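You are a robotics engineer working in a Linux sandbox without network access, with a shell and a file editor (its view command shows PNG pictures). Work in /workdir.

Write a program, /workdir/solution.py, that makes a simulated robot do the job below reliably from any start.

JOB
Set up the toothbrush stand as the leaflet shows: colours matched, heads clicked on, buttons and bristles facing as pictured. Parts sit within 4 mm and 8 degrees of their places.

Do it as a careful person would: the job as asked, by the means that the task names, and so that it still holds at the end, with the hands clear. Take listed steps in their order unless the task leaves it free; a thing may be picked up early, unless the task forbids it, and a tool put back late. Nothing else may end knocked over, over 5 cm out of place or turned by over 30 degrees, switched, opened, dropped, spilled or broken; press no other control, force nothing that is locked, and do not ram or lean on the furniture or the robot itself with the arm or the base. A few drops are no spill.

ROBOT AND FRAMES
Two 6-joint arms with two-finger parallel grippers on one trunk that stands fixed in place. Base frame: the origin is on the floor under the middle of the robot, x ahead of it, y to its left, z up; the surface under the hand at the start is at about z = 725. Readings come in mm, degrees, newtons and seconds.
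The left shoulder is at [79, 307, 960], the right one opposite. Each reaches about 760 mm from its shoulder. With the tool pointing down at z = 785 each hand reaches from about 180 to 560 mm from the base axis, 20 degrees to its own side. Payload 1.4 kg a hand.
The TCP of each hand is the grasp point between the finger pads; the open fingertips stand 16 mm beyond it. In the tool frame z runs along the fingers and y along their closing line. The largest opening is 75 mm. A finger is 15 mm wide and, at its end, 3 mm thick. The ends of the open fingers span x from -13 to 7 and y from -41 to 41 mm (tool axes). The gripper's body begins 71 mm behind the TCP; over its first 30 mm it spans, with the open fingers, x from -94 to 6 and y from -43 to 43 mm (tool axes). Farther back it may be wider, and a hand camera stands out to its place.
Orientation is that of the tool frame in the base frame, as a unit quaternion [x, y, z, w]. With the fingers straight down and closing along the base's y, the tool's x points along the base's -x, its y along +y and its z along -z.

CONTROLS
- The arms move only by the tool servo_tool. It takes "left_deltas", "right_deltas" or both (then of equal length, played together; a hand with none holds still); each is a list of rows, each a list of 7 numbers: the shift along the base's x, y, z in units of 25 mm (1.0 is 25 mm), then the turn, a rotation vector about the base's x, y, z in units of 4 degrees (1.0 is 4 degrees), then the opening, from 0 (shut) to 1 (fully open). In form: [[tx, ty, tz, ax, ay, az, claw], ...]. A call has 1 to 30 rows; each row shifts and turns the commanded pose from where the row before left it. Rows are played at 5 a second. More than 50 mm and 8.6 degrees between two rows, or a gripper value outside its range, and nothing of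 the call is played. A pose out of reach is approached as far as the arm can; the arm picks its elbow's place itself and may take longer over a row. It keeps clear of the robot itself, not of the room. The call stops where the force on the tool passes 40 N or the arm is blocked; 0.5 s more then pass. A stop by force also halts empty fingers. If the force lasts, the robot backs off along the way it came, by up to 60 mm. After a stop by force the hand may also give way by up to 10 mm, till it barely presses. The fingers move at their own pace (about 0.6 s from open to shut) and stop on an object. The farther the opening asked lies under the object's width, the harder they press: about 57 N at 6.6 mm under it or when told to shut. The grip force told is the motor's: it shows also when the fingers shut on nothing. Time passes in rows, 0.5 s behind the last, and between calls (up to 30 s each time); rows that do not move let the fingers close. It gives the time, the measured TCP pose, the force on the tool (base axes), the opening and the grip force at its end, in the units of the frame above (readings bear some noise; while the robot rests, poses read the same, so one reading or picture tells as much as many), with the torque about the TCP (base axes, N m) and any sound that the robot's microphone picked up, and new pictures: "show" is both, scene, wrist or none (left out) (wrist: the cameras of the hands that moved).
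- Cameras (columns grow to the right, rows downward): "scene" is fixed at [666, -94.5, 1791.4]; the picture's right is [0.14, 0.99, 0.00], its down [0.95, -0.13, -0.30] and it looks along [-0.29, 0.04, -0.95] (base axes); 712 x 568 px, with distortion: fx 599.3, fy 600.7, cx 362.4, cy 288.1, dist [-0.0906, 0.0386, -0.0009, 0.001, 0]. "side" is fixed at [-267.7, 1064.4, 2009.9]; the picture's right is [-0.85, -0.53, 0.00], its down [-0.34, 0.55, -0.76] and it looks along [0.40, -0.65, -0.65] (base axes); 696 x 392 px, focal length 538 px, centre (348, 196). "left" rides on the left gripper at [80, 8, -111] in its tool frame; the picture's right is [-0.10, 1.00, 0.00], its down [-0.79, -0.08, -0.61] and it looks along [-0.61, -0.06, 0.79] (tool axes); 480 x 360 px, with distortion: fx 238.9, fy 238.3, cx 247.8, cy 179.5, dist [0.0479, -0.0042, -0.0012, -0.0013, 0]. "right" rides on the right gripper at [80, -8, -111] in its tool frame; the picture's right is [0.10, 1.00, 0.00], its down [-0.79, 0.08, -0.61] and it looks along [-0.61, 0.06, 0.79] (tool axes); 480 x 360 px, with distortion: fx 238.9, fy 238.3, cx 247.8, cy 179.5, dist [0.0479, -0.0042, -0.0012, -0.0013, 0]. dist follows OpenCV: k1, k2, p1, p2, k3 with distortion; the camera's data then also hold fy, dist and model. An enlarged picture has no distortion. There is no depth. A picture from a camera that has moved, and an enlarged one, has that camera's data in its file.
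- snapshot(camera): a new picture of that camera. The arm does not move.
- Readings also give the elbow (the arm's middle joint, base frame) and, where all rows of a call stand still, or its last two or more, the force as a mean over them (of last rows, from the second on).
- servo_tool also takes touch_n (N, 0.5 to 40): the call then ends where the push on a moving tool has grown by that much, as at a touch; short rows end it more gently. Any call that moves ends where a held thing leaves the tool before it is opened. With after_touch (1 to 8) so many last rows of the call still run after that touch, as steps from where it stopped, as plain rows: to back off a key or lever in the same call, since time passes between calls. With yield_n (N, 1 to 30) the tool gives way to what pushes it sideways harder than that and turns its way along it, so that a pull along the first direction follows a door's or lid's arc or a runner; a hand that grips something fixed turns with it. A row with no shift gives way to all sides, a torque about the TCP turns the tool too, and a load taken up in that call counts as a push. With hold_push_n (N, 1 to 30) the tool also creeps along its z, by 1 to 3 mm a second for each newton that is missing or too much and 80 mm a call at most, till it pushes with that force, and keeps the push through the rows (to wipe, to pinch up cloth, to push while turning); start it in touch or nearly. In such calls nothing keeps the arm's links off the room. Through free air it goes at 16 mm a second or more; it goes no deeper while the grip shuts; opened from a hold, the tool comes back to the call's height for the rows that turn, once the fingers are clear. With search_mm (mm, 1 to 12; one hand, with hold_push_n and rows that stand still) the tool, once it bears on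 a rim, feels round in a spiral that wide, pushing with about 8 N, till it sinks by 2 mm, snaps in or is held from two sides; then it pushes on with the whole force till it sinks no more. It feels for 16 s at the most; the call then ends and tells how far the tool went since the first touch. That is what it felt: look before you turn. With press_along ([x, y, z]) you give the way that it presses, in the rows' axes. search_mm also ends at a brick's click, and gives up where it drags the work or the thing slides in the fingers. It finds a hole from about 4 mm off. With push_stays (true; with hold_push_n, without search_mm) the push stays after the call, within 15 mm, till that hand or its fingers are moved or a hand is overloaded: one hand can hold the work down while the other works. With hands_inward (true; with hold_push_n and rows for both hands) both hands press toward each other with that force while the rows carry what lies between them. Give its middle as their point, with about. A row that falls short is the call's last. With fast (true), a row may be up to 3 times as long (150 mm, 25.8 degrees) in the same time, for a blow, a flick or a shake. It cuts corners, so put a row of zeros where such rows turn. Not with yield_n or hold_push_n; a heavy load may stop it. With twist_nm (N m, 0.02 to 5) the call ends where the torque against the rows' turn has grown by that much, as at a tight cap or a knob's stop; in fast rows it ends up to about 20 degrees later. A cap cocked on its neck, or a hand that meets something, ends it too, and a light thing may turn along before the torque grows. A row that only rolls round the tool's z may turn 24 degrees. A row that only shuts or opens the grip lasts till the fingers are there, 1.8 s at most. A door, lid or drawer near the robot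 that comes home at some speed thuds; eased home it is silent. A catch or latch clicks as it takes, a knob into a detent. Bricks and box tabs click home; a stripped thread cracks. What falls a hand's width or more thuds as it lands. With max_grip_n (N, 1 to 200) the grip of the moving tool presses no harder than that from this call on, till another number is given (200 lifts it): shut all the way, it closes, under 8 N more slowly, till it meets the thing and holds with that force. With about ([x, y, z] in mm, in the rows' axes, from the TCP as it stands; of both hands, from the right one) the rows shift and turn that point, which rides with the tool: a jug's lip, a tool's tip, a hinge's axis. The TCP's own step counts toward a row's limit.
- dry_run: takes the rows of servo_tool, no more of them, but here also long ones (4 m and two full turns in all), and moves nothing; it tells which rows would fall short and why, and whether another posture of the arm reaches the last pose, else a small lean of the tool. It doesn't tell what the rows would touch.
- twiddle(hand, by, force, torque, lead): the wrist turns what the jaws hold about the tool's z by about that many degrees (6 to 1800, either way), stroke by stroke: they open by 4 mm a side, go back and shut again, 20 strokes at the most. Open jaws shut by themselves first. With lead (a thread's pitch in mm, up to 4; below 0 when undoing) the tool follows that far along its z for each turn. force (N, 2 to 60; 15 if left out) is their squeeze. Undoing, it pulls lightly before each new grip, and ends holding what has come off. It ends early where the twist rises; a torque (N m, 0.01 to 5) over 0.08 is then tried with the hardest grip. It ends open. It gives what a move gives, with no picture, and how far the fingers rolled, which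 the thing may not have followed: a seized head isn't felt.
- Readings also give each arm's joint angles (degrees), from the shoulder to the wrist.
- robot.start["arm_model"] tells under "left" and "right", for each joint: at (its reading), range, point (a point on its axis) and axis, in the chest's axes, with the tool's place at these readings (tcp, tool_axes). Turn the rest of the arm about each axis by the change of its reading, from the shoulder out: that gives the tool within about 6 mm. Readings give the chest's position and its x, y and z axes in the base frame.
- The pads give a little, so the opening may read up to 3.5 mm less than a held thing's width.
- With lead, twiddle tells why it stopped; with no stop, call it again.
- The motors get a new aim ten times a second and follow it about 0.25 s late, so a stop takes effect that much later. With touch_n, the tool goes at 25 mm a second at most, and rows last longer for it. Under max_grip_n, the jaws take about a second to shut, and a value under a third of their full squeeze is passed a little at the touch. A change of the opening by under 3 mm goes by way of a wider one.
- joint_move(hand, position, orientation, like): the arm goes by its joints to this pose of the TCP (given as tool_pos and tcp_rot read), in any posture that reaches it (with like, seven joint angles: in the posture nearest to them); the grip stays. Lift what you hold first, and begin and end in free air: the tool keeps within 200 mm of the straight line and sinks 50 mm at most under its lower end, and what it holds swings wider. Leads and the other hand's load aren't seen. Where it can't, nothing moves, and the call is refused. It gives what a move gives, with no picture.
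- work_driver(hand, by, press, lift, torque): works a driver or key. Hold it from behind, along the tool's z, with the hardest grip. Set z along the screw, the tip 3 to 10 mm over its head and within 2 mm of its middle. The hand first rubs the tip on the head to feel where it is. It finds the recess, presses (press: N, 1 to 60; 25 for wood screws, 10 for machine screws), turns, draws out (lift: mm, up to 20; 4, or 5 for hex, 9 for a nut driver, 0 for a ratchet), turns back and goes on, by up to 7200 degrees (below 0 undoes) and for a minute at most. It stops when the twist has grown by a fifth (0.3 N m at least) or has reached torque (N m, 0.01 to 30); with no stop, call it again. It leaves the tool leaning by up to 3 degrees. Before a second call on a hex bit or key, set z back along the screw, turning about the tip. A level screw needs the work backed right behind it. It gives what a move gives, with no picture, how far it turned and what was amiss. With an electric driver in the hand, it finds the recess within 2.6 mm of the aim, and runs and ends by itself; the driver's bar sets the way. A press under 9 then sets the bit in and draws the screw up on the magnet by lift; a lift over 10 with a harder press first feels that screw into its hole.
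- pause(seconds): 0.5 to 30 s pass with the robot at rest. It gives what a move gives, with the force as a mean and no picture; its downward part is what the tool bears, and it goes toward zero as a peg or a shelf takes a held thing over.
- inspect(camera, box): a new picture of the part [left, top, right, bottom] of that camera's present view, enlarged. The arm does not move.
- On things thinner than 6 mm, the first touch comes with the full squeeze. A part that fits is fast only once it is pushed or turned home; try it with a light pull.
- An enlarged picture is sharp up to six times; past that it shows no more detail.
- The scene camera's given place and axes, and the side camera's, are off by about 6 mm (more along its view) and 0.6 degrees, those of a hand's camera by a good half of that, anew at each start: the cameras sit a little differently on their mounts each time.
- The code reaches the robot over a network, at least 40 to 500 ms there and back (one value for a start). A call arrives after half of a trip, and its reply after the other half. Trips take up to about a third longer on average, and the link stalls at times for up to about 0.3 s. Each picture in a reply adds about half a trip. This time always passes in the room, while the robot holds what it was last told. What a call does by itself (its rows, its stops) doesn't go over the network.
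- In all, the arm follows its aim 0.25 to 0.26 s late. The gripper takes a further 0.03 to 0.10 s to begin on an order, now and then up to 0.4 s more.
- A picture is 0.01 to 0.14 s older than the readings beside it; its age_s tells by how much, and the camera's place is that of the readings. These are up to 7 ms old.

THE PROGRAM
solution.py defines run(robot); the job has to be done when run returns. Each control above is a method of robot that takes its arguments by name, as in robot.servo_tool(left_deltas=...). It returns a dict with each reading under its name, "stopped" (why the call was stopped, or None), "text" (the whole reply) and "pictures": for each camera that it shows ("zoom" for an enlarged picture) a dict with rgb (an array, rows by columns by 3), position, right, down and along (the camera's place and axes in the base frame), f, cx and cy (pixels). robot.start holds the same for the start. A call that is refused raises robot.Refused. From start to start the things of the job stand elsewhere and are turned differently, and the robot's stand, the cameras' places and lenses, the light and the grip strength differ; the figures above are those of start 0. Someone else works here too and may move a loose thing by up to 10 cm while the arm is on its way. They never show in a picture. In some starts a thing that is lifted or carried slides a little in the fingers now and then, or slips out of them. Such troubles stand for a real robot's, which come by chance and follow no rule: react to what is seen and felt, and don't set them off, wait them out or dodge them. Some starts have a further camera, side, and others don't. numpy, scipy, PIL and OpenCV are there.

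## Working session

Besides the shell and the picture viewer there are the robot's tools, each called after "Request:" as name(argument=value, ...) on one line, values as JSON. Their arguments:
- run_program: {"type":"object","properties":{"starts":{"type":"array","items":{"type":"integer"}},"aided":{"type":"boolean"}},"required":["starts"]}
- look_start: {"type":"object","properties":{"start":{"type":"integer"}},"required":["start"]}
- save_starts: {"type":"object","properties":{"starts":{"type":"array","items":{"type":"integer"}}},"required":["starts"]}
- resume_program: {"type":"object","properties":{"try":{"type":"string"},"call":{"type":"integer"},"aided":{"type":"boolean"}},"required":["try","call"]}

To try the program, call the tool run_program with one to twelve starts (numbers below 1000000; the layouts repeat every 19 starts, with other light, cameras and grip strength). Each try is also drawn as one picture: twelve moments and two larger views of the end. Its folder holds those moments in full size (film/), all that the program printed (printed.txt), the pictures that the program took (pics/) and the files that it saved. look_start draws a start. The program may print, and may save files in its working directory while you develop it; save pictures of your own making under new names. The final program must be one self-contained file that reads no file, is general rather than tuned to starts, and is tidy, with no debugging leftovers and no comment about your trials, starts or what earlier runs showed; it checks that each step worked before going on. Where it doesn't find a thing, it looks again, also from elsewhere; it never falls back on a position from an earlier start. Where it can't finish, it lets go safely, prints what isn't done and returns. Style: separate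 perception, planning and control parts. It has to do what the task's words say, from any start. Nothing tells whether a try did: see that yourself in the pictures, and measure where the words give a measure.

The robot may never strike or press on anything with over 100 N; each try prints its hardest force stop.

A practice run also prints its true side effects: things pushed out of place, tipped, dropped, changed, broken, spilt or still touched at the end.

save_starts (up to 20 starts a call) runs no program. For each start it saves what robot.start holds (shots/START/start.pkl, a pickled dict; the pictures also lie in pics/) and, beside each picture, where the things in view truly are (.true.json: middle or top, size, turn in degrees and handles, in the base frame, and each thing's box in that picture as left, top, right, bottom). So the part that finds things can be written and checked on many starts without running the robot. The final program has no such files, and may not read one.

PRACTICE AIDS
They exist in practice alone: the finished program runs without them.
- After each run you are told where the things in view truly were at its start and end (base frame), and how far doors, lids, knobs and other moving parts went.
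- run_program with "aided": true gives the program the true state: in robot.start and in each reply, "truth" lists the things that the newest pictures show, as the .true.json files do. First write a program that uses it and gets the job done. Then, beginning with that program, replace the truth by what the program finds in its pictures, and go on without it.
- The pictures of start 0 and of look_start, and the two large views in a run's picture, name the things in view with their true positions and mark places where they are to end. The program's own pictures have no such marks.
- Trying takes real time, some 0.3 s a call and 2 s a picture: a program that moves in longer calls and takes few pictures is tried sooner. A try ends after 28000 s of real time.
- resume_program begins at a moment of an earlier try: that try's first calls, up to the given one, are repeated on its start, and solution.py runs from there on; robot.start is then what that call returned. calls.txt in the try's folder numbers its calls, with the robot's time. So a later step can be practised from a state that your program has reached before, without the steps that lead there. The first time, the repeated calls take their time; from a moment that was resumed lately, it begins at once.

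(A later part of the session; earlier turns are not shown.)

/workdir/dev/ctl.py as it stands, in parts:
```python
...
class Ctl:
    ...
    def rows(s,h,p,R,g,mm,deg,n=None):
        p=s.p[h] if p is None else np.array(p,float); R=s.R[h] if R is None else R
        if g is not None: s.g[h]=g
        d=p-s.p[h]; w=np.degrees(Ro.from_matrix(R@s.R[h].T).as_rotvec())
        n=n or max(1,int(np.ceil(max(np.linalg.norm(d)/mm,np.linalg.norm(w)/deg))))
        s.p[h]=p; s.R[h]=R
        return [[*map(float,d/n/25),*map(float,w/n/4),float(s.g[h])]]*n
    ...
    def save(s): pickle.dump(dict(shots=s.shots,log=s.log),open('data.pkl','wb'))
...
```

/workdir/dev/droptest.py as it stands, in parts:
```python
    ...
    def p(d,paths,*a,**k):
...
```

View /workdir/tmp/v.png

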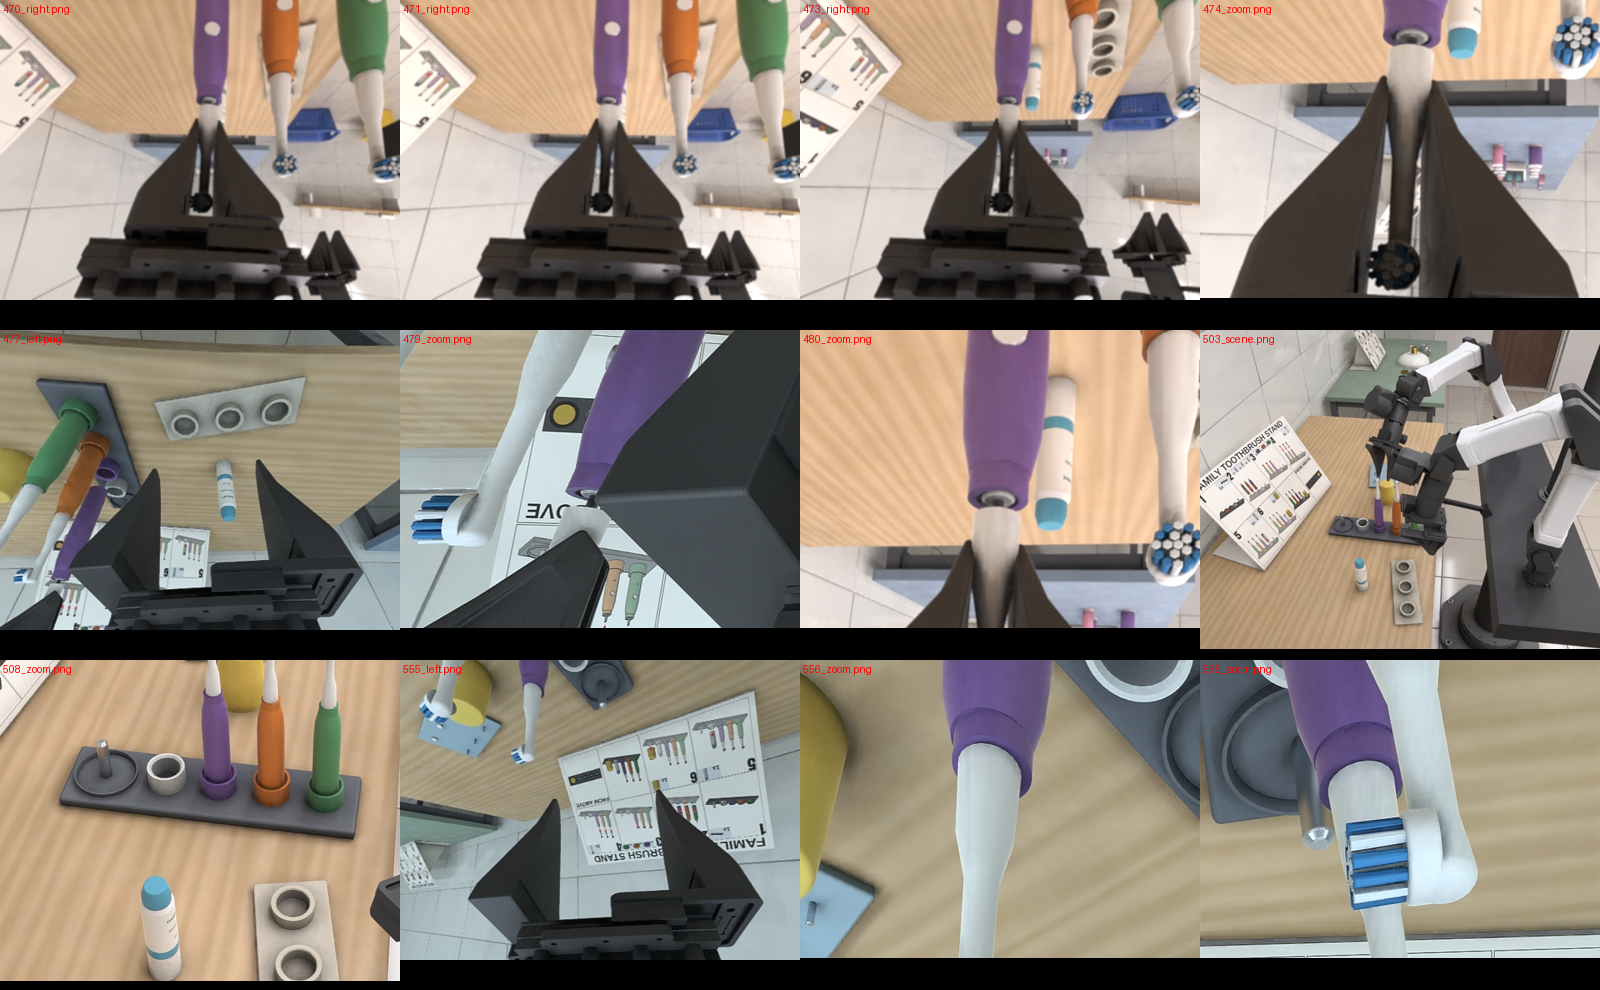

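```bash
cd /workdir && ls runs/023_start130 && python - <<'E'
import glob,re,collections
cnt=collections.Counter(); rows=[]
for f in sorted(glob.glob('runs/02[0-3]_start*/log*.txt')+glob.glob('runs/01[7-9]_start*/log*.txt')):
    seq=[]
    for l in open(f):
        m=re.search(r'move rel \[(.*?)\] rot \[(.*?)\].*push ([-\d.]+) F \[(.*?)\](.*)',l)
        if m:
            z=float(m.group(1).split()[2]); seq.append((z,abs(float(m.group(3))),round(float(m.group(4).split(',')[2])),'snap' in m.group(5)))
        if 'PUT' in l:
            if 'head' in l and seq:
                s=[x for x in seq if x[0]<15]
                cnt[s[-1][1] if s else None]+=1
                rows.append((f.split('/')[1],s))
            seq=[]
print(cnt)
for r in rows[-45:]: print(r[0],' '.join(f"{z}/{p:.0f}/{F}{'*' if s else ''}" for z,p,F,s in r[1]))
E
```

```text
calls.txt
film.png
log.txt
ov
printed.txt
solution.py
source.py
views.pkl
Counter({9.0: 45, 13.0: 29, 0.0: 9, 3.0: 6, 19.0: 1})
022_start116 13.2/0/2 6.5/0/3 2.2/9/9 -2.0/13/13*
022_start116 12.2/0/2 6.4/0/2 -1.5/9/8*
022_start117 11.4/0/3 7.2/0/3 -2.3/9/10*
022_start117 12.6/0/2 7.8/0/2 -1.0/9/10*
022_start117 13.0/0/2 12.1/0/3 -1.0/9/6*
022_start118 11.5/0/1 11.1/0/2 7.2/9/10 5.4/13/13 2.5/19/19
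022_start118 12.5/0/1 11.7/0/2 -0.9/9/9
022_start118 12.7/0/0 11.9/0/2 1.5/9/10 -3.6/13/11*
022_start118 13.4/0/0 6.1/0/3 -0.3/9/6 -3.0/13/12*
022_start120 11.7/0/1 8.3/0/3 2.0/9/8 -3.0/13/13*
022_start120 12.1/0/2 5.3/0/4 -2.4/9/9*
022_start120 11.3/0/3 6.0/0/3 -2.2/9/10*
022_start123 7.6/0/0 0.4/0/2
022_start123 1.4/0/0 0.3/0/1
022_start123 11.3/0/0 11.3/0/1 -5.1/9/9
022_start123 11.4/0/3 6.4/0/3 -3.0/9/8*
022_start123 13.3/0/0 11.8/0/1 1.0/9/7 -4.1/13/10*
022_start130 10.7/0/-2 8.1/0/0* 12.3/0/2 11.1/0/2 -2.4/9/10*
022_start132 12.9/0/0 9.8/0/2 -1.5/9/9*
022_start132 11.1/0/2 6.3/0/4 -2.0/9/10*
022_start132 12.2/0/2 8.3/0/2 -1.8/9/9*
023_start116 11.8/0/2 10.8/0/3 -2.0/9/8*
023_start116 11.6/0/2 6.7/0/3 -1.1/9/10*
023_start116 12.5/0/3 7.1/0/3 1.7/9/8 -1.7/13/12*
023_start118 12.9/0/2 11.6/0/3 -2.4/9/9*
023_start118 12.8/0/0 11.4/0/2 -0.1/9/9 -3.3/13/10*
023_start118 12.5/0/2 8.2/0/2 0.3/9/7 -2.4/13/11*
023_start120 12.8/0/0 11.0/0/2 1.2/9/8 -3.0/13/12*
023_start120 11.4/0/2 5.3/0/4 -1.9/9/10*
023_start120 11.6/0/2 6.0/0/4 -1.6/9/10*
023_start130 13.1/0/1 11.6/0/2 2.5/9/9 -2.1/13/11*
023_start130 11.8/0/3 6.1/0/3 -2.0/9/9*
023_start130 12.4/0/2 7.1/0/3 -1.8/9/10*
023_start131 12.2/0/2 7.8/0/1 -1.6/9/10*
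023_start131 11.6/0/3 6.4/0/4 -1.4/9/10*
023_start131 11.8/0/3 6.7/0/5 -1.3/9/9*
023_start133 11.4/0/3 6.7/0/4 -1.1/9/11*
023_start133 11.8/0/1 6.5/0/5 -1.4/9/10*
023_start133 12.9/0/2 8.3/0/2 1.1/9/7*
023_start143 11.6/0/3 6.7/0/4 -1.0/9/8*
023_start143 11.6/0/3 6.2/0/4 -1.7/9/10*
023_start143 13.0/0/2 8.8/0/5 0.9/9/10*
023_start144 12.9/0/0 8.5/0/2 2.5/9/10 -2.0/13/12*
023_start144 13.0/0/0 12.1/0/2 2.7/9/8 -1.9/13/12*
023_start144 13.4/0/1 11.7/0/1 1.3/9/9 -3.2/13/12*
```

```bash
cd /workdir && grep -n -B14 -A12 'push 19' runs/022_start118/log.txt | cut -c1-210 | head -70; sed -n '/def head_solids/,/^def /p;/def handle_solids/,/^def /p' src/20_models.py
```

```text
265-[304 672s]     move rel [-1.1 -0.4 26.4] rot [ 0.  -0.1 -0.3] sd [1.  2.7 2. ] 3.5 push -0.0 F [1.1, 1.1, -0.3] 
266-[305 672s]       see left z orhand:37/1.00/1 beak:30/0.97/0 thhead:97/0.94/3 grhand:28/1.00/1 puhand:21/1.00/0 grring:59/1.00/0 rack:14/1.00/2 - orring:50/0.96/0 fihead:19/0.79/6w - puring:22/0.95/1 sehead:
267-[306 672s]       see right z grhand:36/0.97/1 grring:68/0.99/0 orring:23/1.00/1
268-[307 676s]     move rel [-0.1  0.5 23.4] rot [-0.   0.2 -0.2] sd [0.8 1.6 0.5] 3.5 push -0.0 F [-0.4, -0.1, -0.5] 
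269-[308 676s]       see left z orhand:37/1.00/0 thhead:104/0.94/0 beak:31/0.97/0 grhand:29/0.97/0 puhand:22/1.00/0 grring:60/1.00/0 orring:53/0.94/0 rack:14/1.00/1 - puring:23/0.96/0 sehead:16/0.81/0 -
270-[309 676s]       see right z grhand:28/1.00/3 grring:69/0.97/1 orhand:11/1.00/0 - orring:28/1.00/1
271-[310 680s]     move rel [-0.4 -0.3 25.1] rot [0.  0.1 0.2] sd [0.8 1.6 0.5] 3.5 push -0.0 F [-0.3, -0.5, -0.3] 
272-[311 680s]       see left z orhand:39/1.00/0 beak:31/0.97/0 thhead:100/0.93/0 grhand:29/0.97/0 puhand:22/1.00/0 grring:59/1.00/0 orring:51/0.94/0 rack:15/1.00/1 - puring:23/0.91/0 sehead:14/0.86/0 -
273-[312 680s]       see right z grhand:27/1.00/1 grring:68/0.94/1 orhand:12/1.00/1 - orring:29/1.00/0
274-[312 680s]     aligned [-0.4  0.1 -0.7] [-0.1  0.2 -0.1] rel [-0.2  0.5 25.3] rot [0.2 0.2 0.1] sd [0.6 1.2 0.4] 3.5
275-[313 684s]     move rel [-1.4 -1.4 11.5] rot [0.2 0.4 0.3] sd [0.9 1.6 0.6] 3.5 push -0.0 F [0.6, 1.3, 0.9] 
276-[314 686s]     move rel [-5.3  0.4 11.1] rot [0.5 1.9 0.2] sd [0.9 1.6 0.7] 3.5 push -0.0 F [0.7, 0.9, 2.3] 
277-[315 690s]     move rel [-1.5 -1.2  7.2] rot [0.5 0.9 0.1] sd [1.  1.7 0.7] 3.5 push 9.0 F [-0.8, -0.1, 10.5] 
278-[316 692s]     move rel [-0.6 -2.1  5.4] rot [0.2 0.5 0.4] sd [1.  1.7 0.8] 3.5 push 13.0 F [-0.5, 0.2, 13.0] 
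279:[317 695s]     move rel [-0.2 -2.9  2.5] rot [0.1 0.5 0.6] sd [1.  1.7 0.8] 3.5 push 19.0 F [-0.6, -0.3, 18.9] 
280-[319 700s]    !!  ['heard: thud']
281-[321 703s]       see right  disp:106/0.99/2 grhand:74/1.00/0 orhand:59/1.00/1 puhand:30/1.00/0 rack:12/1.00/3 - thhead:36/0.81/0 puring:24/0.92/0 orring:21/0.90/0 grring:15/0.87/0 - sehead:9/0.78/0 - fihead
282-[322 703s]       see right z orhand:14/1.00/0 - grring:42/0.81/0 orring:27/1.00/0 fihead:24/0.62/1
283-[322 703s]   PUT first head rel [-0.  -0.1  0.2] rot [0.2 0.1 0.3] sd [0.3 0.4 0.3] 5.3  {'centre': [431.0, 143.0, 732.0], 'yaw': -96.0, 'tilt': 91, 'foot_top_z': [724.0, 739.0]}
284-[323 703s]       see scene  stan:209/0.91/1 beak:114/0.97/0 rack:100/0.97/4 disp:93/0.99/0 puhand:60/0.95/0 orhand:58/0.93/0 grhand:52/0.96/1 thhead:53/0.91/1 sehead:49/0.76/0w fihead:48/0.10/4w MISS hold:3
285-[325 716s]       see right  disp:85/0.94/3 grhand:64/0.97/3 orhand:48/1.00/1 stan:41/0.98/1 hold:98/1.00/2 fihead:76/0.11/2 MISS orring:23/0.91/0
286-[326 716s]       see right z disp:186/0.99/1 grhand:86/0.99/0 fihead:161/0.12/4 MISS orhand:28/0.93/0 stan:19/1.00/1w - orring:46/0.93/0 grring:20/0.85/0w - hold:8/1.00/1 -
287-[326 716s] LOOK AT first head [ 0.6  -0.56  0.57] [502.  55. 903.] lean0 y-118 LOST sd 5.3 {'centre': [431.0, 143.0, 732.0], 'yaw': -96.0, 'tilt': 91, 'foot_top_z': [724.0, 739.0]}
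288-[328 727s]       see left  orhand:62/0.98/1 puhand:60/0.98/0 grhand:57/1.00/1 stan:57/0.89/1 disp:54/1.00/1 rack:48/0.98/2 fihead:58/0.14/2w MISS thhead:27/0.96/0 sehead:24/0.92/0 orring:11/0.82/0 - puring:
289-[329 727s]       see left z orhand:99/0.99/0 grhand:84/1.00/1 puhand:80/0.94/0 fihead:172/0.10/0w MISS rack:44/0.91/2 stan:24/0.96/0 sehead:82/0.94/1 thhead:74/0.96/0 orring:38/0.97/1 grring:21/0.90/0 purin
290-[329 727s] LOOK AT first head [-0.46 -0.7   0.55] [502.  55. 903.] lean0 y-118 LOST sd 5.3 {'centre': [431.0, 143.0, 732.0], 'yaw': -96.0, 'tilt': 91, 'foot_top_z': [724.0, 739.0]}
291-[333 748s]       see scene  stan:210/0.91/1 beak:114/0.98/0 rack:100/0.98/1 disp:93/1.00/0 puhand:59/0.97/0 orhand:58/0.95/0 grhand:53/0.96/0 thhead:52/0.88/0 sehead:50/0.70/0w fihead:37/0.16/8w MISS hold:3
def handle_solids(colour):
    return [lathe(colour, [(13.5, 0), (13.5, 90), (12, 110.5), (9.4, SHOULDER_Z)]),
            lathe('white', [(5, SHOULDER_Z), (5, NECK_Z - 1), (4, NECK_Z)]),
            lathe('steel', [(1.9, NECK_Z), (1.9, HANDLE_TOP)], traced=False),
            lathe('white', [(5.25, 13.4), (5.25, 14.2)], facing_front(BUTTON_Z))]


def ring_solids(colour):
def head_solids():
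    return [lathe('white', [(7.1, 0), (6.45, 21), (3.9, 32.4)]), lathe('white', [(3.9, 32.4), (3.1, 70.3)]),
            lathe('white', [(6.3, -1), (6.3, 4.2)], facing_front(DISC_Z)),
            lathe('bristle', [(6.1, 4.2), (6.1, 12.7)], facing_front(DISC_Z))]


def plain_head_solids():
```

```bash
cd /workdir && python - <<'E'
from PIL import Image
fs=['447','458','464','467','480','492']
o=Image.new('RGB',(1500,1000))
for k,f in enumerate(fs):
    i=Image.open(f'runs/024_start201/pics/{f}_zoom.png').convert('RGB'); s=i.width/400
    cx,cy={'447':(198,130),'458':(220,120),'464':(233,200),'467':(210,195),'480':(195,175),'492':(195,160)}[f]
    o.paste(i.crop([int(v*s) for v in (cx-70,cy-70,cx+70,cy+70)]).resize((500,500),Image.LANCZOS),(500*(k%3),500*(k//3)))
o.save('tmp/v.png')
E
```

```text
(no output)
```

View /workdir/tmp/v.png

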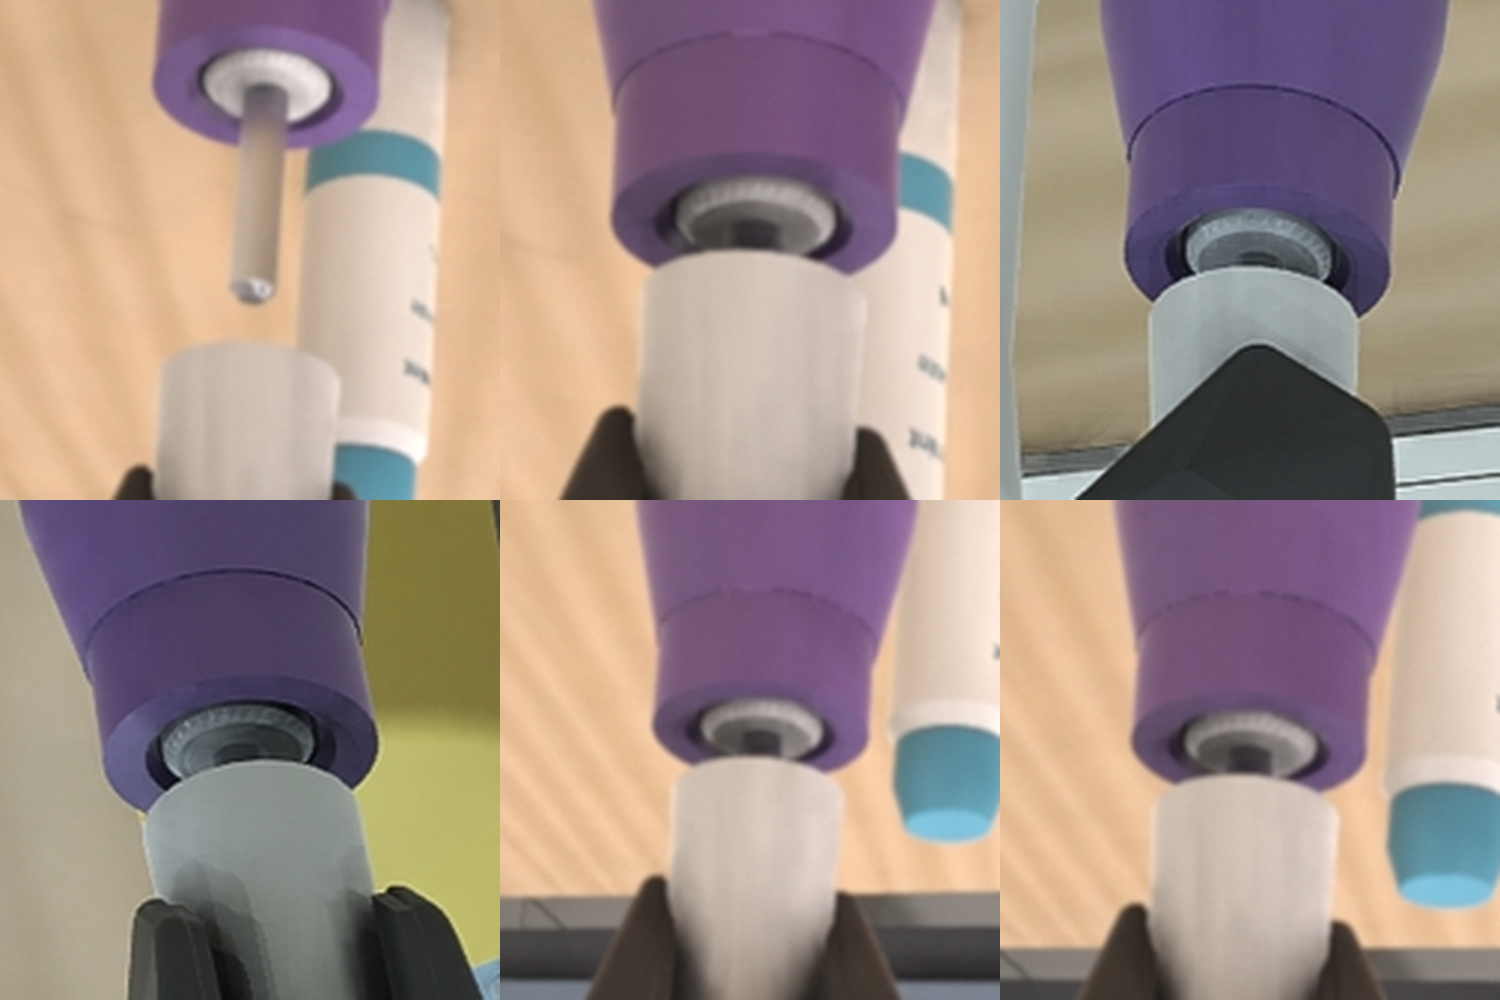

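```bash
cd /workdir && cat > dev/calls.py <<'E'
import glob,os,sys
run=sys.argv[1]; a,b=(int(sys.argv[2]),int(sys.argv[3])) if len(sys.argv)>2 else (0,9999)
calls=[l.split() for l in open(f'/workdir/runs/{run}/calls.txt')]
pics=sorted({(int(os.path.basename(f).split('_')[0]),os.path.basename(f).split('_')[1][:-4]) for f in glob.glob(f'/workdir/runs/{run}/pics/*.png')})
pics=[p for p in pics if p[0]>0]
k=0; t0=0; out=[]
for c in calls:
    t=float(c[1])
    if c[3] in('snapshot','inspect'):
        s=f"{pics[k][0]}{pics[k][1][0].upper() if pics[k][1]!='side' else 'D'}"+(f"\n[{c[0]} {t:.0f}s]" if pics[k][1]=='scene' else ''); k+=1
    else: s=f'({t-t0:.1f})'
    t0=t
    if a<=int(c[0])<=b: out.append(s)
print(' '.join(out))
E
python dev/calls.py 024_start202; cat dev/resume.py dev/droptest.py; cat dev/use.sh; ls runs/*/state_*.pkl
```

```text
(4.6) 2L 3R (2.4) 6L 7R (1.9) 9L 10R (5.0) (3.8) 15S
[12 20s] 16D (9.1) (3.6) 20L 21Z (7.1) 24L 25Z (13.2) 28L (3.5) 30L 31Z (2.1) 34Z (1.9) 36Z (1.3) (2.0) 40Z (6.3) 43L (3.6) 45L 46Z (1.5) 49Z (3.0) (1.6) (1.0) (1.0) (2.0) 56L 57Z 58S
[47 88s] (8.2) (1.0) 62L (3.6) 64L 65Z (2.1) 68Z (2.0) 70Z (1.4) (2.0) 74Z (7.7) (3.8) 78L (1.9) 80L 81Z (1.4) 84Z (1.9) 86Z (1.3) 88Z (2.5) (1.6) (1.2) (1.0) (1.0) (2.2) 97L 98Z 99S
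[81 138s] (9.5) (3.4) 103L 104Z (7.7) (2.8) (6.8) (3.0) 111R (2.4) 113R 114Z (1.9) 116Z (1.9) 119Z (1.1) (2.2) 122Z (6.1) 125R (2.8) 127R 128Z (1.9) 130Z (1.2) 132Z (2.5) (1.6) (1.4) (1.0) (1.0) (2.0) 140R 141Z 142S
[118 206s] (5.8) 144R 145Z (7.5) (2.4) (6.8) (2.0) 151L (2.9) 154L 155Z (2.0) 157Z (1.2) 159Z (1.8) 161Z (1.2) 163Z (1.2) 165Z (1.2) (2.2) 168Z (6.3) 171L (2.9) 173L (7.6) 175R (1.5) 177Z 178Z (1.2) 181Z 182Z (1.2) 184Z 185Z (2.0) 187Z 188Z (1.6) 190Z 191Z (1.2) 193Z 194Z (1.1) 196Z 197Z (1.2) 199Z 200Z (2.7) (1.0) (1.0) (2.2) 206L 207Z 208S
[179 285s] (7.3) (2.5) (5.5) 213R (3.7) 215R 216Z (2.0) 218Z (1.7) 220Z (1.2) 222Z (1.2) (2.0) 225Z (7.1) (4.0) 229R (2.5) 231R (7.6) (0.8) 234L (1.7) 237Z 238Z (1.7) 240Z 241Z (1.2) 243Z 244Z (1.3) 246Z 247Z (1.2) 249Z 250Z (1.3) 252Z 253Z (3.0) (1.0) (1.0) (2.3) 258R 259Z 260S
[228 354s] (4.4) 262R (2.0) 264R 265Z (2.0) 267Z (1.7) 269Z (1.1) (2.2) 272Z (4.1) 274R (3.3) 277R 278L (1.8) 280Z 281Z (1.8) 283Z 284Z (1.4) 286Z 287Z (1.3) 289Z 290Z (3.2) (1.0) (1.0) (2.2) 295R 296Z 298S
[264 393s] (7.9) (2.7) (6.9) (2.6) 303L (3.5) 306L 307Z (1.3) 309Z (2.1) 311Z (2.0) 313Z (1.8) 315Z (1.5) 317Z (1.4) (2.0) 320Z (5.2) 322L (2.6) 324L 325Z (7.5) (1.0) 329R (1.8) 331Z 332Z (2.9) (1.4) (3.0) (2.0) (1.1) (2.2) 339L 340Z 341S
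[305 463s] (4.8) 343R (3.3) 345R 346Z (1.3) 348Z (2.3) 350Z (1.8) 352Z (1.5) (2.0) 355Z (7.0) (3.6) (5.8) 360R (3.4) 362R 363Z (7.9) (0.8) 366L (1.8) 368Z 369Z (1.3) 372Z 373Z (1.5) 375Z 376Z (1.3) 378Z 379Z (1.3) 381Z 382Z (2.5) (1.4) (3.6) (2.0) (1.2) (2.5) 389R 390Z 391S
[353 536s] (8.1) (0.8) (11.1) (6.6) (1.6) 398R (3.1) 400R 401Z (2.6) 403Z (1.4) 405Z (2.1) 407Z (1.6) (6.6) (7.1) (1.0) (1.0) (2.2) 415R 416Z 417S
[377 595s] (8.1) (1.8) 420L 421Z (7.3) (2.8) (2.0) 425L (4.0) 427L 428Z (2.2) 430Z (2.1) 433Z (1.4) 435Z (1.4) 437Z (1.4) (6.6) (3.6) (2.4) (1.0) (2.2) 444L 445Z 446S
[405 648s] (8.0) (5.8) (6.8) (2.4) 451R (3.0) 453R 454Z (2.4) 456Z (1.7) 458Z (1.9) 460Z (1.8) 463Z (1.8) 465Z (1.6) (5.4) (2.6) (1.0) (2.2) 471R 472Z 473S
[431 699s] (8.6) (4.0) (10.6) (6.4) 478L (3.2) 480L 481Z (2.2) 483Z (1.9) 486Z (1.4) 488Z (1.4) 490Z (1.4) (3.4) (1.0) (1.0) (2.0) 496L 497Z 498S
[455 750s] (10.5) (6.6) (4.8) 502L 503Z (5.9) 505R (3.3) 507R 508Z (2.1) 510Z (1.9) 512Z (1.3) 514Z (1.4) 516Z (1.3) (2.0) 520Z (7.0) (3.0) (6.9) (0.8) 525R (2.9) 527R 528Z (7.7) (1.4) 531L (1.9) 533Z 534Z (1.2) 536Z 537Z (1.3) 539Z 540Z (1.3) 542Z 543Z (1.3) 545Z 547Z (2.5) (1.4) (3.2) (2.0) (2.4) (1.0) (2.2) 555R 556Z 557S
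[512 848s] (11.7) (3.2) 560R 561Z (8.8) (1.4) (10.4) (2.9) 566R (3.8) 568R 569Z (2.0) 572Z (1.9) 574Z (1.2) 576Z (1.5) 578Z (1.2) (2.0) 581Z (14.2) (5.8) 584R (3.7) 586R (2.0) 588Z (1.3) 590Z (1.3) 592Z (1.2) 594Z (1.2) 596Z (2.9) (1.6) (1.4) (1.0) (2.0) 603R 604Z 605S
[558 944s] (5.6) 607R (2.8) 609R 610Z (1.2) 612Z (2.2) 614Z (1.7) 616Z (1.7) (2.2) 619Z (3.9) 621R (2.8) 623R (8.3) (4.0) 626L (2.0) 628Z 629Z (1.5) 631Z 632Z (3.0) 634Z 635Z (1.3) 637Z 638Z (1.2) 640Z 641Z (2.4) (1.0) (1.0) (2.2) 647R 648Z 649S
[601 1000s] (7.6) (4.0) (6.7) (1.4) 654S
[606 1020s] 655Z (8.2) (2.0) 658L 659Z (4.9) 661L 662Z (5.1) 664L 665Z (5.9) 667L 668Z (7.0) (3.8)
"Development: goes on from a kept state (dev/resume.json)."
from droptest import *
def run(robot):
    cfg=json.load(open('/workdir/dev/resume.json'))
    robot=begin(robot); install(); keep_states(); G.base=cfg['call']; G.cap=robot.start['clock']+cfg.get('seconds',400)
    j=G.job=pickle.load(open(f"/workdir/runs/{cfg['try']}/state_{cfg['call']}.pkl",'rb')); j.worker.driver.robot=robot; j.worker.driver.reply=robot.start
    try:
        for name in cfg['parts']: log('RESULT',name,j.persist(lambda:j.advance(j.things[name])))
    except (Exception,Cap): log(traceback.format_exc()); print(traceback.format_exc())
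    log('END')
"Development: lets parts fall on purpose, and keeps the job's state for resuming."
from tracer import *
import tracer,json,copy
def keep_states():
    rec=S.Worker.recover
    def recover(w,*a):
        j=G.job
        for t in j.things.values(): t.kept,t.clues=t.clues,[]
        kept={t:t.__dict__.pop('kept') for t in j.things.values()}
        pass; r=w.driver.robot; w.driver.robot=None; reply=w.driver.reply; w.driver.reply=None
        try: pickle.dump(j,open(f'state_{G.robot.n+G.base}.pkl','wb'))
        finally: w.driver.robot=r; w.driver.reply=reply
        for t in kept: t.clues=kept[t]
        log('STATE',G.robot.n+G.base); rec(w,*a)
    S.Worker.recover=recover
    init=S.Job.__init__
    def i(j,robot): G.job=j; init(j,robot)
    S.Job.__init__=i; G.base=0
def inject(robot):
    cfg=json.load(open('/workdir/dev/drops.json'))
    rnd=np.random.default_rng(int(abs(robot.start['left_tool_pos'][0]*1000+robot.start['right_tool_pos'][1]*10))+cfg['seed'])
    G.drops={}
    for group in cfg['groups']:
        G.drops[group[rnd.integers(len(group))]]=rnd.uniform(0.3,0.9)
    log('DROPS',G.drops); G.open=False
    play=S.Driver.play; rows=S.Driver._rows
    def _rows(d,name,*a):
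        r=rows(d,name,*a)
        if G.open and d.scene.hands[name].held.kind=='head':
            a=rnd.uniform(0,7); w=[float(1.7*np.cos(a)),float(1.7*np.sin(a)),0.]; c=r[-1][6]
            r=r[:-1]+[[0,0,.4]+w+[c]]*4+[[0.]*6+[c]]+[[0.]*6+[.4]]*3+[[0,0,.4]+[-x for x in w]+[.4]]*4; d.aim[name]=moved(d.aim[name],(0,0,80))
        elif G.open: r=r[:-4]+[x[:6]+[min((d.scene.hands[name].opening+12)/75,1)] for x in r[-4:]]
        return r
    def p(d,paths,*a,**k):
        for name,way in paths.items():
            h=d.scene.hands[name].held
            if h and h.name in G.drops and G.put and len(way)>4:
                n=max(2,int(G.drops.pop(h.name)*len(way))); G.open=True
                try: play(d,{name:way[:n]},*a,**k)
                finally: G.open=False
                log('DROPPED',h.name,'at',h.pose[:3,3].round()); raise S.Trouble('injected drop of '+h.name)
        return play(d,paths,*a,**k)
    S.Driver.play=p; S.Driver._rows=_rows
def run(robot):
    robot=begin(robot); install(); keep_states(); inject(robot); G.cap=2300; t=time.process_time()
    try: S.run(robot)
    except (Exception,Cap): log(traceback.format_exc()); print(traceback.format_exc())
    log('END cpu',round(time.process_time()-t))
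if __name__=='__main__':
    d='/workdir/tmp/replay_'+sys.argv[1]; os.makedirs(d,exist_ok=True); os.chdir(d); G.draw=False
    try: run(Replay('/workdir/runs/'+sys.argv[1]))
    except Replay.End as e: print(e)
    os.system(f'cp views.pkl /workdir/runs/{sys.argv[1]}/')
#!/bin/bash
# use.sh dev|final
if [ "$1" = final ]; then cat /workdir/src/*.py > /workdir/solution.py; else printf "import sys; sys.path.insert(0,'/workdir/dev')\nfrom ${2:-tracer} import run\n" > /workdir/solution.py; fi
runs/017_start101/state_124.pkl
runs/017_start101/state_260.pkl
runs/017_start101/state_274.pkl
runs/017_start101/state_464.pkl
runs/017_start101/state_539.pkl
runs/017_start101/state_544.pkl
runs/017_start101/state_545.pkl
runs/017_start101/state_546.pkl
runs/017_start101/state_547.pkl
runs/017_start104/state_1000.pkl
runs/017_start104/state_1001.pkl
runs/017_start104/state_1002.pkl
runs/017_start104/state_133.pkl
runs/017_start104/state_21.pkl
runs/017_start104/state_285.pkl
runs/017_start104/state_412.pkl
runs/017_start104/state_455.pkl
runs/017_start104/state_516.pkl
runs/017_start104/state_546.pkl
runs/017_start104/state_557.pkl
runs/017_start104/state_56.pkl
runs/017_start104/state_612.pkl
runs/017_start104/state_658.pkl
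runs/017_start104/state_665.pkl
runs/017_start104/state_67.pkl
runs/017_start104/state_68.pkl
runs/017_start104/state_69.pkl
runs/017_start104/state_70.pkl
runs/017_start104/state_724.pkl
runs/017_start104/state_748.pkl
runs/017_start104/state_807.pkl
runs/017_start104/state_814.pkl
runs/017_start104/state_815.pkl
runs/017_start104/state_816.pkl
runs/017_start104/state_833.pkl
runs/017_start104/state_835.pkl
runs/017_start104/state_837.pkl
runs/017_start104/state_839.pkl
runs/017_start104/state_918.pkl
runs/017_start104/state_919.pkl
runs/017_start104/state_920.pkl
runs/017_start104/state_921.pkl
runs/017_start104/state_944.pkl
runs/017_start104/state_950.pkl
runs/017_start104/state_956.pkl
runs/017_start104/state_962.pkl
runs/017_start104/state_970.pkl
runs/017_start104/state_976.pkl
runs/017_start104/state_982.pkl
runs/017_start104/state_988.pkl
runs/017_start104/state_999.pkl
runs/017_start105/state_135.pkl
runs/017_start105/state_292.pkl
runs/017_start105/state_320.pkl
runs/017_start105/state_329.pkl
runs/017_start105/state_330.pkl
runs/017_start105/state_331.pkl
runs/017_start105/state_332.pkl
runs/017_start105/state_394.pkl
runs/017_start105/state_407.pkl
runs/017_start105/state_419.pkl
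runs/017_start105/state_69.pkl
runs/017_start105/state_74.pkl
runs/017_start105/state_75.pkl
runs/017_start105/state_76.pkl
runs/017_start105/state_77.pkl
runs/017_start106/state_184.pkl
runs/017_start106/state_256.pkl
runs/017_start106/state_499.pkl
runs/017_start106/state_53.pkl
runs/017_start106/state_539.pkl
runs/017_start106/state_589.pkl
runs/017_start106/state_591.pkl
runs/017_start106/state_640.pkl
runs/017_start106/state_685.pkl
runs/017_start106/state_699.pkl
runs/018_start107/state_379.pkl
runs/018_start107/state_475.pkl
runs/018_start107/state_51.pkl
runs/018_start107/state_534.pkl
runs/018_start107/state_595.pkl
runs/018_start107/state_614.pkl
runs/018_start107/state_737.pkl
runs/018_start107/state_818.pkl
runs/018_start107/state_820.pkl
runs/018_start107/state_822.pkl
runs/018_start107/state_824.pkl
runs/018_start107/state_826.pkl
runs/018_start107/state_828.pkl
runs/018_start107/state_830.pkl
runs/018_start107/state_832.pkl
runs/018_start107/state_834.pkl
runs/018_start107/state_845.pkl
runs/018_start108/state_157.pkl
runs/018_start108/state_264.pkl
runs/018_start108/state_270.pkl
runs/018_start108/state_29.pkl
runs/018_start108/state_412.pkl
runs/018_start108/state_472.pkl
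runs/018_start108/state_606.pkl
runs/018_start108/state_770.pkl
runs/018_start108/state_847.pkl
runs/018_start109/state_128.pkl
runs/018_start109/state_171.pkl
runs/018_start109/state_408.pkl
runs/018_start109/state_459.pkl
runs/018_start109/state_662.pkl
runs/018_start109/state_684.pkl
runs/018_start110/state_174.pkl
runs/018_start110/state_304.pkl
runs/018_start110/state_365.pkl
runs/018_start110/state_408.pkl
runs/018_start110/state_434.pkl
runs/018_start110/state_588.pkl
runs/018_start110/state_60.pkl
runs/022_start118/state_304.pkl
runs/022_start118/state_307.pkl
runs/022_start120/state_257.pkl
runs/022_start123/state_351.pkl
runs/022_start130/state_323.pkl
runs/023_start118/state_566.pkl
```

```bash
cd /workdir && cat src/62_transfer.py
```

```text
# =====================================================================
# Planning, part 2: which hand takes a part how, and where it sets it down.
# =====================================================================

RELAY = 3.0                                 # the cost of setting a part down on the way and taking it anew
TWIST = 2.0                                 # the cost of gripping it anew in its seat to turn it
LIFT = 26.0                                 # frees a part from its cup or peg
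AS_IT_IS = np.where(HEADINGS == 0, 0, np.inf)[:, None, None]       # the costs of a grasp that can't be turned
PULLS = (30.0, 70.0)                        # how far a ring that can't be gripped may be drawn


class Place:
    """Where a thing is set down: a pose in a base's frame (None: the room), entered from depth above it."""

    def __init__(self, base, local, depth=0.0):
        self.base, self.local, self.depth = base, local, depth

    @property
    def pose(self):
        """On a handle, the front is the handle's, but for a little toward the stand's."""
        if self.base is None:
            return self.local
        off = yaw_of(self.base.local) if self.base.kind == 'handle' and self.base.parent else 0
        return self.base.pose @ turn('z', -np.clip(off / 2, -2, 2)) @ self.local

    def height_of(self, thing):
        return (inverse(self.pose) @ thing.pose)[2, 3]

    def turned(self, yaw):
        return Place(self.base, self.local @ turn('z', yaw), self.depth)


def leaflet_steps(things):
    """The leaflet's steps in their order, each as the seats of its parts."""
    def socket(colour):
        return Place(things['stand'], shift(SOCKET_X[colour], 0, STAND_FLOOR), SOCKET_TOP - STAND_FLOOR)

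    def neck(colour, z):
        return Place(things[f'{colour} handle'], shift(z=z), HANDLE_TOP - z)

    heads = [thing for thing in things.values() if thing.kind == 'head']
    return [{things[f'{colour} handle']: socket(colour) for colour in COLOURS},
            {things[f'{colour} ring']: neck(colour, SHOULDER_Z) for colour in COLOURS},
            {head: neck(colour, NECK_Z) for head, colour in zip(heads, COLOURS)},
            {things['dispenser']: socket('white')},
            {things['beaker']: Place(things['stand'], shift(PEG_X, 0, STAND_FLOOR), PEG_TOP - STAND_FLOOR)}]


def turned_costs(costs):
    """From the costs of grasps on a thing, those on the same thing turned by each of the headings."""
    return np.stack([np.roll(costs, -step, 0) for step in range(len(HEADINGS))])


def only(costs):
    """No cost where these costs are finite; else inf, which spares further checks."""
    return np.where(np.isfinite(costs), 0, np.inf)


def cheapest(options):
    return min(options, key=lambda option: option[0])


class Transfer:
    """The ways to bring a part to its seat: at once, or by a free spot on the table. With no seat the part is
    only put aside, away from the points that are to be kept clear."""

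    def __init__(self, scene, thing, seat, keep_clear=np.zeros((0, 3))):
        self.scene, self.thing, self.seat, self.keep_clear = scene, thing, seat, keep_clear
        self.spaces = {name: Space(scene, name, thing, scene.hands[OTHER[name]]) for name in HANDS}
        self.obstacles = self.spaces['left'].points
        self.grasps, self.own = grasps(thing.kind), grasp_costs(thing.kind, thing.faced)
        riders = [(solid, inverse(thing.pose) @ pose) for rider in scene.known()
                  if rider.parent is thing for solid, pose in rider.placed()]
        if riders:
            gaps = hand_gaps(cloud_of(riders), self.grasps.reshape(-1, 4, 4), GRIPS[thing.kind][1])
            self.own = self.own + crowding(gaps).reshape(self.own.shape)

    def _costs(self, name, place, tools, own=0.0, checked=True):
        """Costs of tool poses in the part's frame while it is at a place."""
        space, tools, rise = self.spaces[name], place.pose @ tools, max(place.depth + 8, LIFT)
        if not checked:
            return own + reach_costs(space.hand, tools, rise)
        return space.costs(tools, GRIPS[self.thing.kind][1], rise, own + np.zeros(tools.shape[:-2]))

    def _seat_costs(self):
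        if self.seat is None:
            return dict.fromkeys(HANDS, self.own)
        costs = {name: self._costs(name, self.seat, self.grasps, self.own) for name in HANDS}
        return {name: each.min(0) + np.zeros(each.shape) if self.thing.round else each for name, each in costs.items()}

    def _onward(self, spot, checked):
        """By the yaw at which the part stands on a spot: the cost of bringing it to its seat from there."""
        usable = only(self.own.min(0))
        there = {name: self._costs(name, spot, self.grasps, usable, checked) for name in HANDS}
        direct = np.min([(turned_costs(there[name]) + self._seat_costs[name]).min((1, 2, 3)) for name in HANDS], 0)
        again = np.min([(turned_costs(there[name]) + self.own).min((1, 2, 3)) for name in HANDS], 0)
        return np.minimum(direct, again + 2 * RELAY + min(costs.min() for costs in self._seat_costs.values()))

    def _spots(self, radius):
        """Points on the table with room around them, each with the cost of its narrowness and distance."""
        points = np.array([(x, y, TABLE_Z) for x in range(240, 640, 45) for y in range(-450, 451, 45)])
        taken = np.vstack([self.obstacles, self.keep_clear])
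        room = np.minimum(KDTree(taken[:, :2]).query(points[:, :2])[0], self.scene.inland(points))
        costs = np.square(np.maximum(1 - (room - radius) / 90, 0)) + norm(points - self.thing.pose[:3, 3]) / 1000
        return [(point, cost) for point, gap, cost in zip(points, room - radius, costs) if gap > 30]

    def _best(self, tools, sources):
        """Cost, hand, grasp and place, from the costs of taking the part by tool poses turned through the headings."""
        def choice(place, onward, extra, checked=True):
            options = []
            for name, source in sources.items():
                usable = only(source.min(0))
                total = turned_costs(self._costs(name, place, tools, usable, checked)) + source
                total += onward[:, None, None, None] + extra
                step, *index = np.unravel_index(total.argmin(), total.shape)
                options.append((total.min(), name, tools[tuple(index)], place.turned(HEADINGS[step])))
            return cheapest(options)

        best = (np.inf, None, None, None)
        if self.seat is not None:
            right = (HEADINGS == 0) | self.thing.round | (not self.thing.faced)
            best = choice(self.seat, np.where(right, 0, TWIST + np.abs(wrap(HEADINGS)) / 90), 0)
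        relay = RELAY * (1 if self.thing.round or self.seat is None else 2)
        if best[0] > relay + min(source.min() for source in sources.values()) + 0.6:
            spots = [(Place(None, shift(*point)), relay + narrow) for point, narrow in self._spots(self.thing.radius)]
            spots = [(choice(spot, self._onward(spot, False), extra, False)[0], spot, extra) for spot, extra in spots]
            for hope, spot, extra in sorted(spots, key=lambda item: item[0])[:12]:
                if hope < best[0] - 0.3:
                    best = cheapest([best, choice(spot, self._onward(spot, True), extra)])
        return best

    def sources(self, pose=None):
        """The costs of the grasps where the part is, or at another pose. The fingers must close on nothing else."""
        here, (width, opening, *_) = Place(None, self.thing.pose if pose is None else pose), GRIPS[self.thing.kind]
        tools = (here.pose @ self.grasps).reshape(-1, 4, 4)
        tips = [(solid, poses) for gap in (width, (width + opening) / 2)
                for solid, poses in placed_fingers(tools, gap) if solid.traced]
        gaps = clearance(self.obstacles, tips, -np.inf).reshape(self.own.shape)
        return {name: self._costs(name, here, self.grasps, np.where(gaps > 3, self.own, np.inf)) for name in HANDS}

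    def taking(self):
        """For a part at rest: cost, hand, and the tool's pose in the part's frame."""
        if not self.thing.lying:
            return self._best(self.grasps, self.sources())[:3]
        tools = lying_grasps(self.thing)
        own = own_costs(self.thing.kind, self.thing.faced, all_round(tools))[0]
        own += 3 * np.abs((self.thing.pose @ tools)[..., 2, 1])
        sources = {name: self._costs(name, Place(None, self.thing.pose), tools, own)[0] for name in HANDS}
        options = [(costs.min() + 6 * RELAY, name, tools[0, costs.argmin()]) for name, costs in sources.items()]
        raising = np.isfinite(np.minimum(*sources.values())) & (tools[0, :, 2, 2] < -0.1)
        if raising.any():
            sources = {name: AS_IT_IS + costs[raising] for name, costs in sources.items()}
            options.append(self._best(all_round(tools[:, raising]), sources)[:3])
        return cheapest(options)

    def setting(self):
        """For a part in the hand: cost and place."""
        cost, _, _, place = self._best(all_round(inverse(self.thing.local)), {self.thing.parent.name: AS_IT_IS})
        return cost, place

    def laying(self):
        """For a fallen part in the hand: cost and place to lay it with its top toward a hand, for a better grasp."""
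        thing, space = self.thing, self.spaces[self.thing.parent.name]
        heading = np.arctan2(thing.pose[1, 2], thing.pose[0, 2]) / DEG
        lying, options = turn('z', -heading) @ laid_flat(thing.pose, LYING[thing.kind]), [(np.inf, None)]
        for point, narrow in self._spots(thing.radius):
            poses = shift(*point + thing.radius * UP) @ turn('z', HEADINGS) @ lying @ shift(*-thing.middle)
            room = np.min([distances(space.points, solid, poses) for solid in thing.solids]
                          + [self.scene.inland(apply(poses, thing.box)).min(1) - 10], axis=0)
            outward = poses[:, :3, 2] @ np.transpose([unit((point - base) * (1, 1, 0)) for base in ARM_BASE.values()])
            wish = (3 * outward + [abs(norm((point - base)[:2]) - 420) / 60 for base in ARM_BASE.values()]).min(1)
            costs = space.costs(poses @ inverse(thing.local), GRIPS[thing.kind][1], LIFT,
                                wish + narrow + crowding(room - 10))
            options.append((costs.min(), Place(None, poses[costs.argmin()])))
        return cheapest(options)

    def neighbour(self):
        """The nearest loose part that may be in the hands' way, if any."""
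        loose = {other: norm(other.pose[:2, 3] - self.thing.pose[:2, 3]) for other in self.scene.known(*LYING)
                 if other is not self.thing and other.parent is None and other.kind != 'ring'}
        return min((other for other in loose if loose[other] < 130), key=loose.get, default=None)

    def twisting(self):
        """For a part in its seat: cost, hand and grasp to turn it toward its front, and how far that goes."""
        wanted, options = yaw_of(inverse(self.thing.pose) @ self.seat.pose), []
        usable = only(self.own.min(0))
        for name in HANDS:
            worst = there = self._costs(name, Place(None, self.thing.pose), self.grasps, usable)
            for step in range(1, int(abs(wanted) / 10) + 2):
                worst = np.maximum(worst, np.roll(there, -step if wanted > 0 else step, 0))
                angle = np.clip(wanted, -10 * step, 10 * step)
                total = worst + self.own + (TWIST + abs(wanted - angle) / 30 if angle != wanted else 0)
                options.append((total.min(), name, self.grasps.reshape(-1, 4, 4)[total.argmin()], angle))
        return cheapest(options)

    def drawing(self):
        """For a ring that can't be gripped where it is: cost, hand, the pose in which the shut fingertips rest in
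        its hole, and the way to draw it."""
        pose, options = self.thing.pose, [(np.inf, None, None, None)]
        heading, tilt, roll = np.reshape(np.meshgrid(HEADINGS, range(0, 70, 5), (-90, 0, 90)), (3, -1))
        tools = tool_pose(pose[:3, 3] + 7 * UP, heading, tilt) @ turn('z', roll) @ shift(-1, 0, -14)
        here = {name: space.costs(tools, SHUT, LIFT, np.abs(tilt - 25) / 30) for name, space in self.spaces.items()}
        for way in np.vstack([length * turn('z', HEADINGS[::3])[:, :3, 0] for length in PULLS]):
            path = moved(pose, 3 * UP + np.linspace(0, 1, 9)[:, None] * way)
            gaps = distances(self.obstacles, self.thing.solids[0], path)
            inland = self.scene.inland(path[:, :3, 3])
            if gaps.min() < min(gaps[0], 2.5) - 0.5 or inland[-1] < min(inland[0], 25) - 3:
                continue
            onward = min(costs.min() for costs in self.sources(moved(pose, way)).values()) + norm(way) / 100
            for name, costs in here.items():
                for part in (0.5, 1):
                    costs = costs + self.spaces[name].costs(moved(tools, part * way), SHUT, LIFT, only(costs)) / 2
                options.append((costs.min() + onward, name, tools[costs.argmin()], way))
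        return cheapest(options)
```

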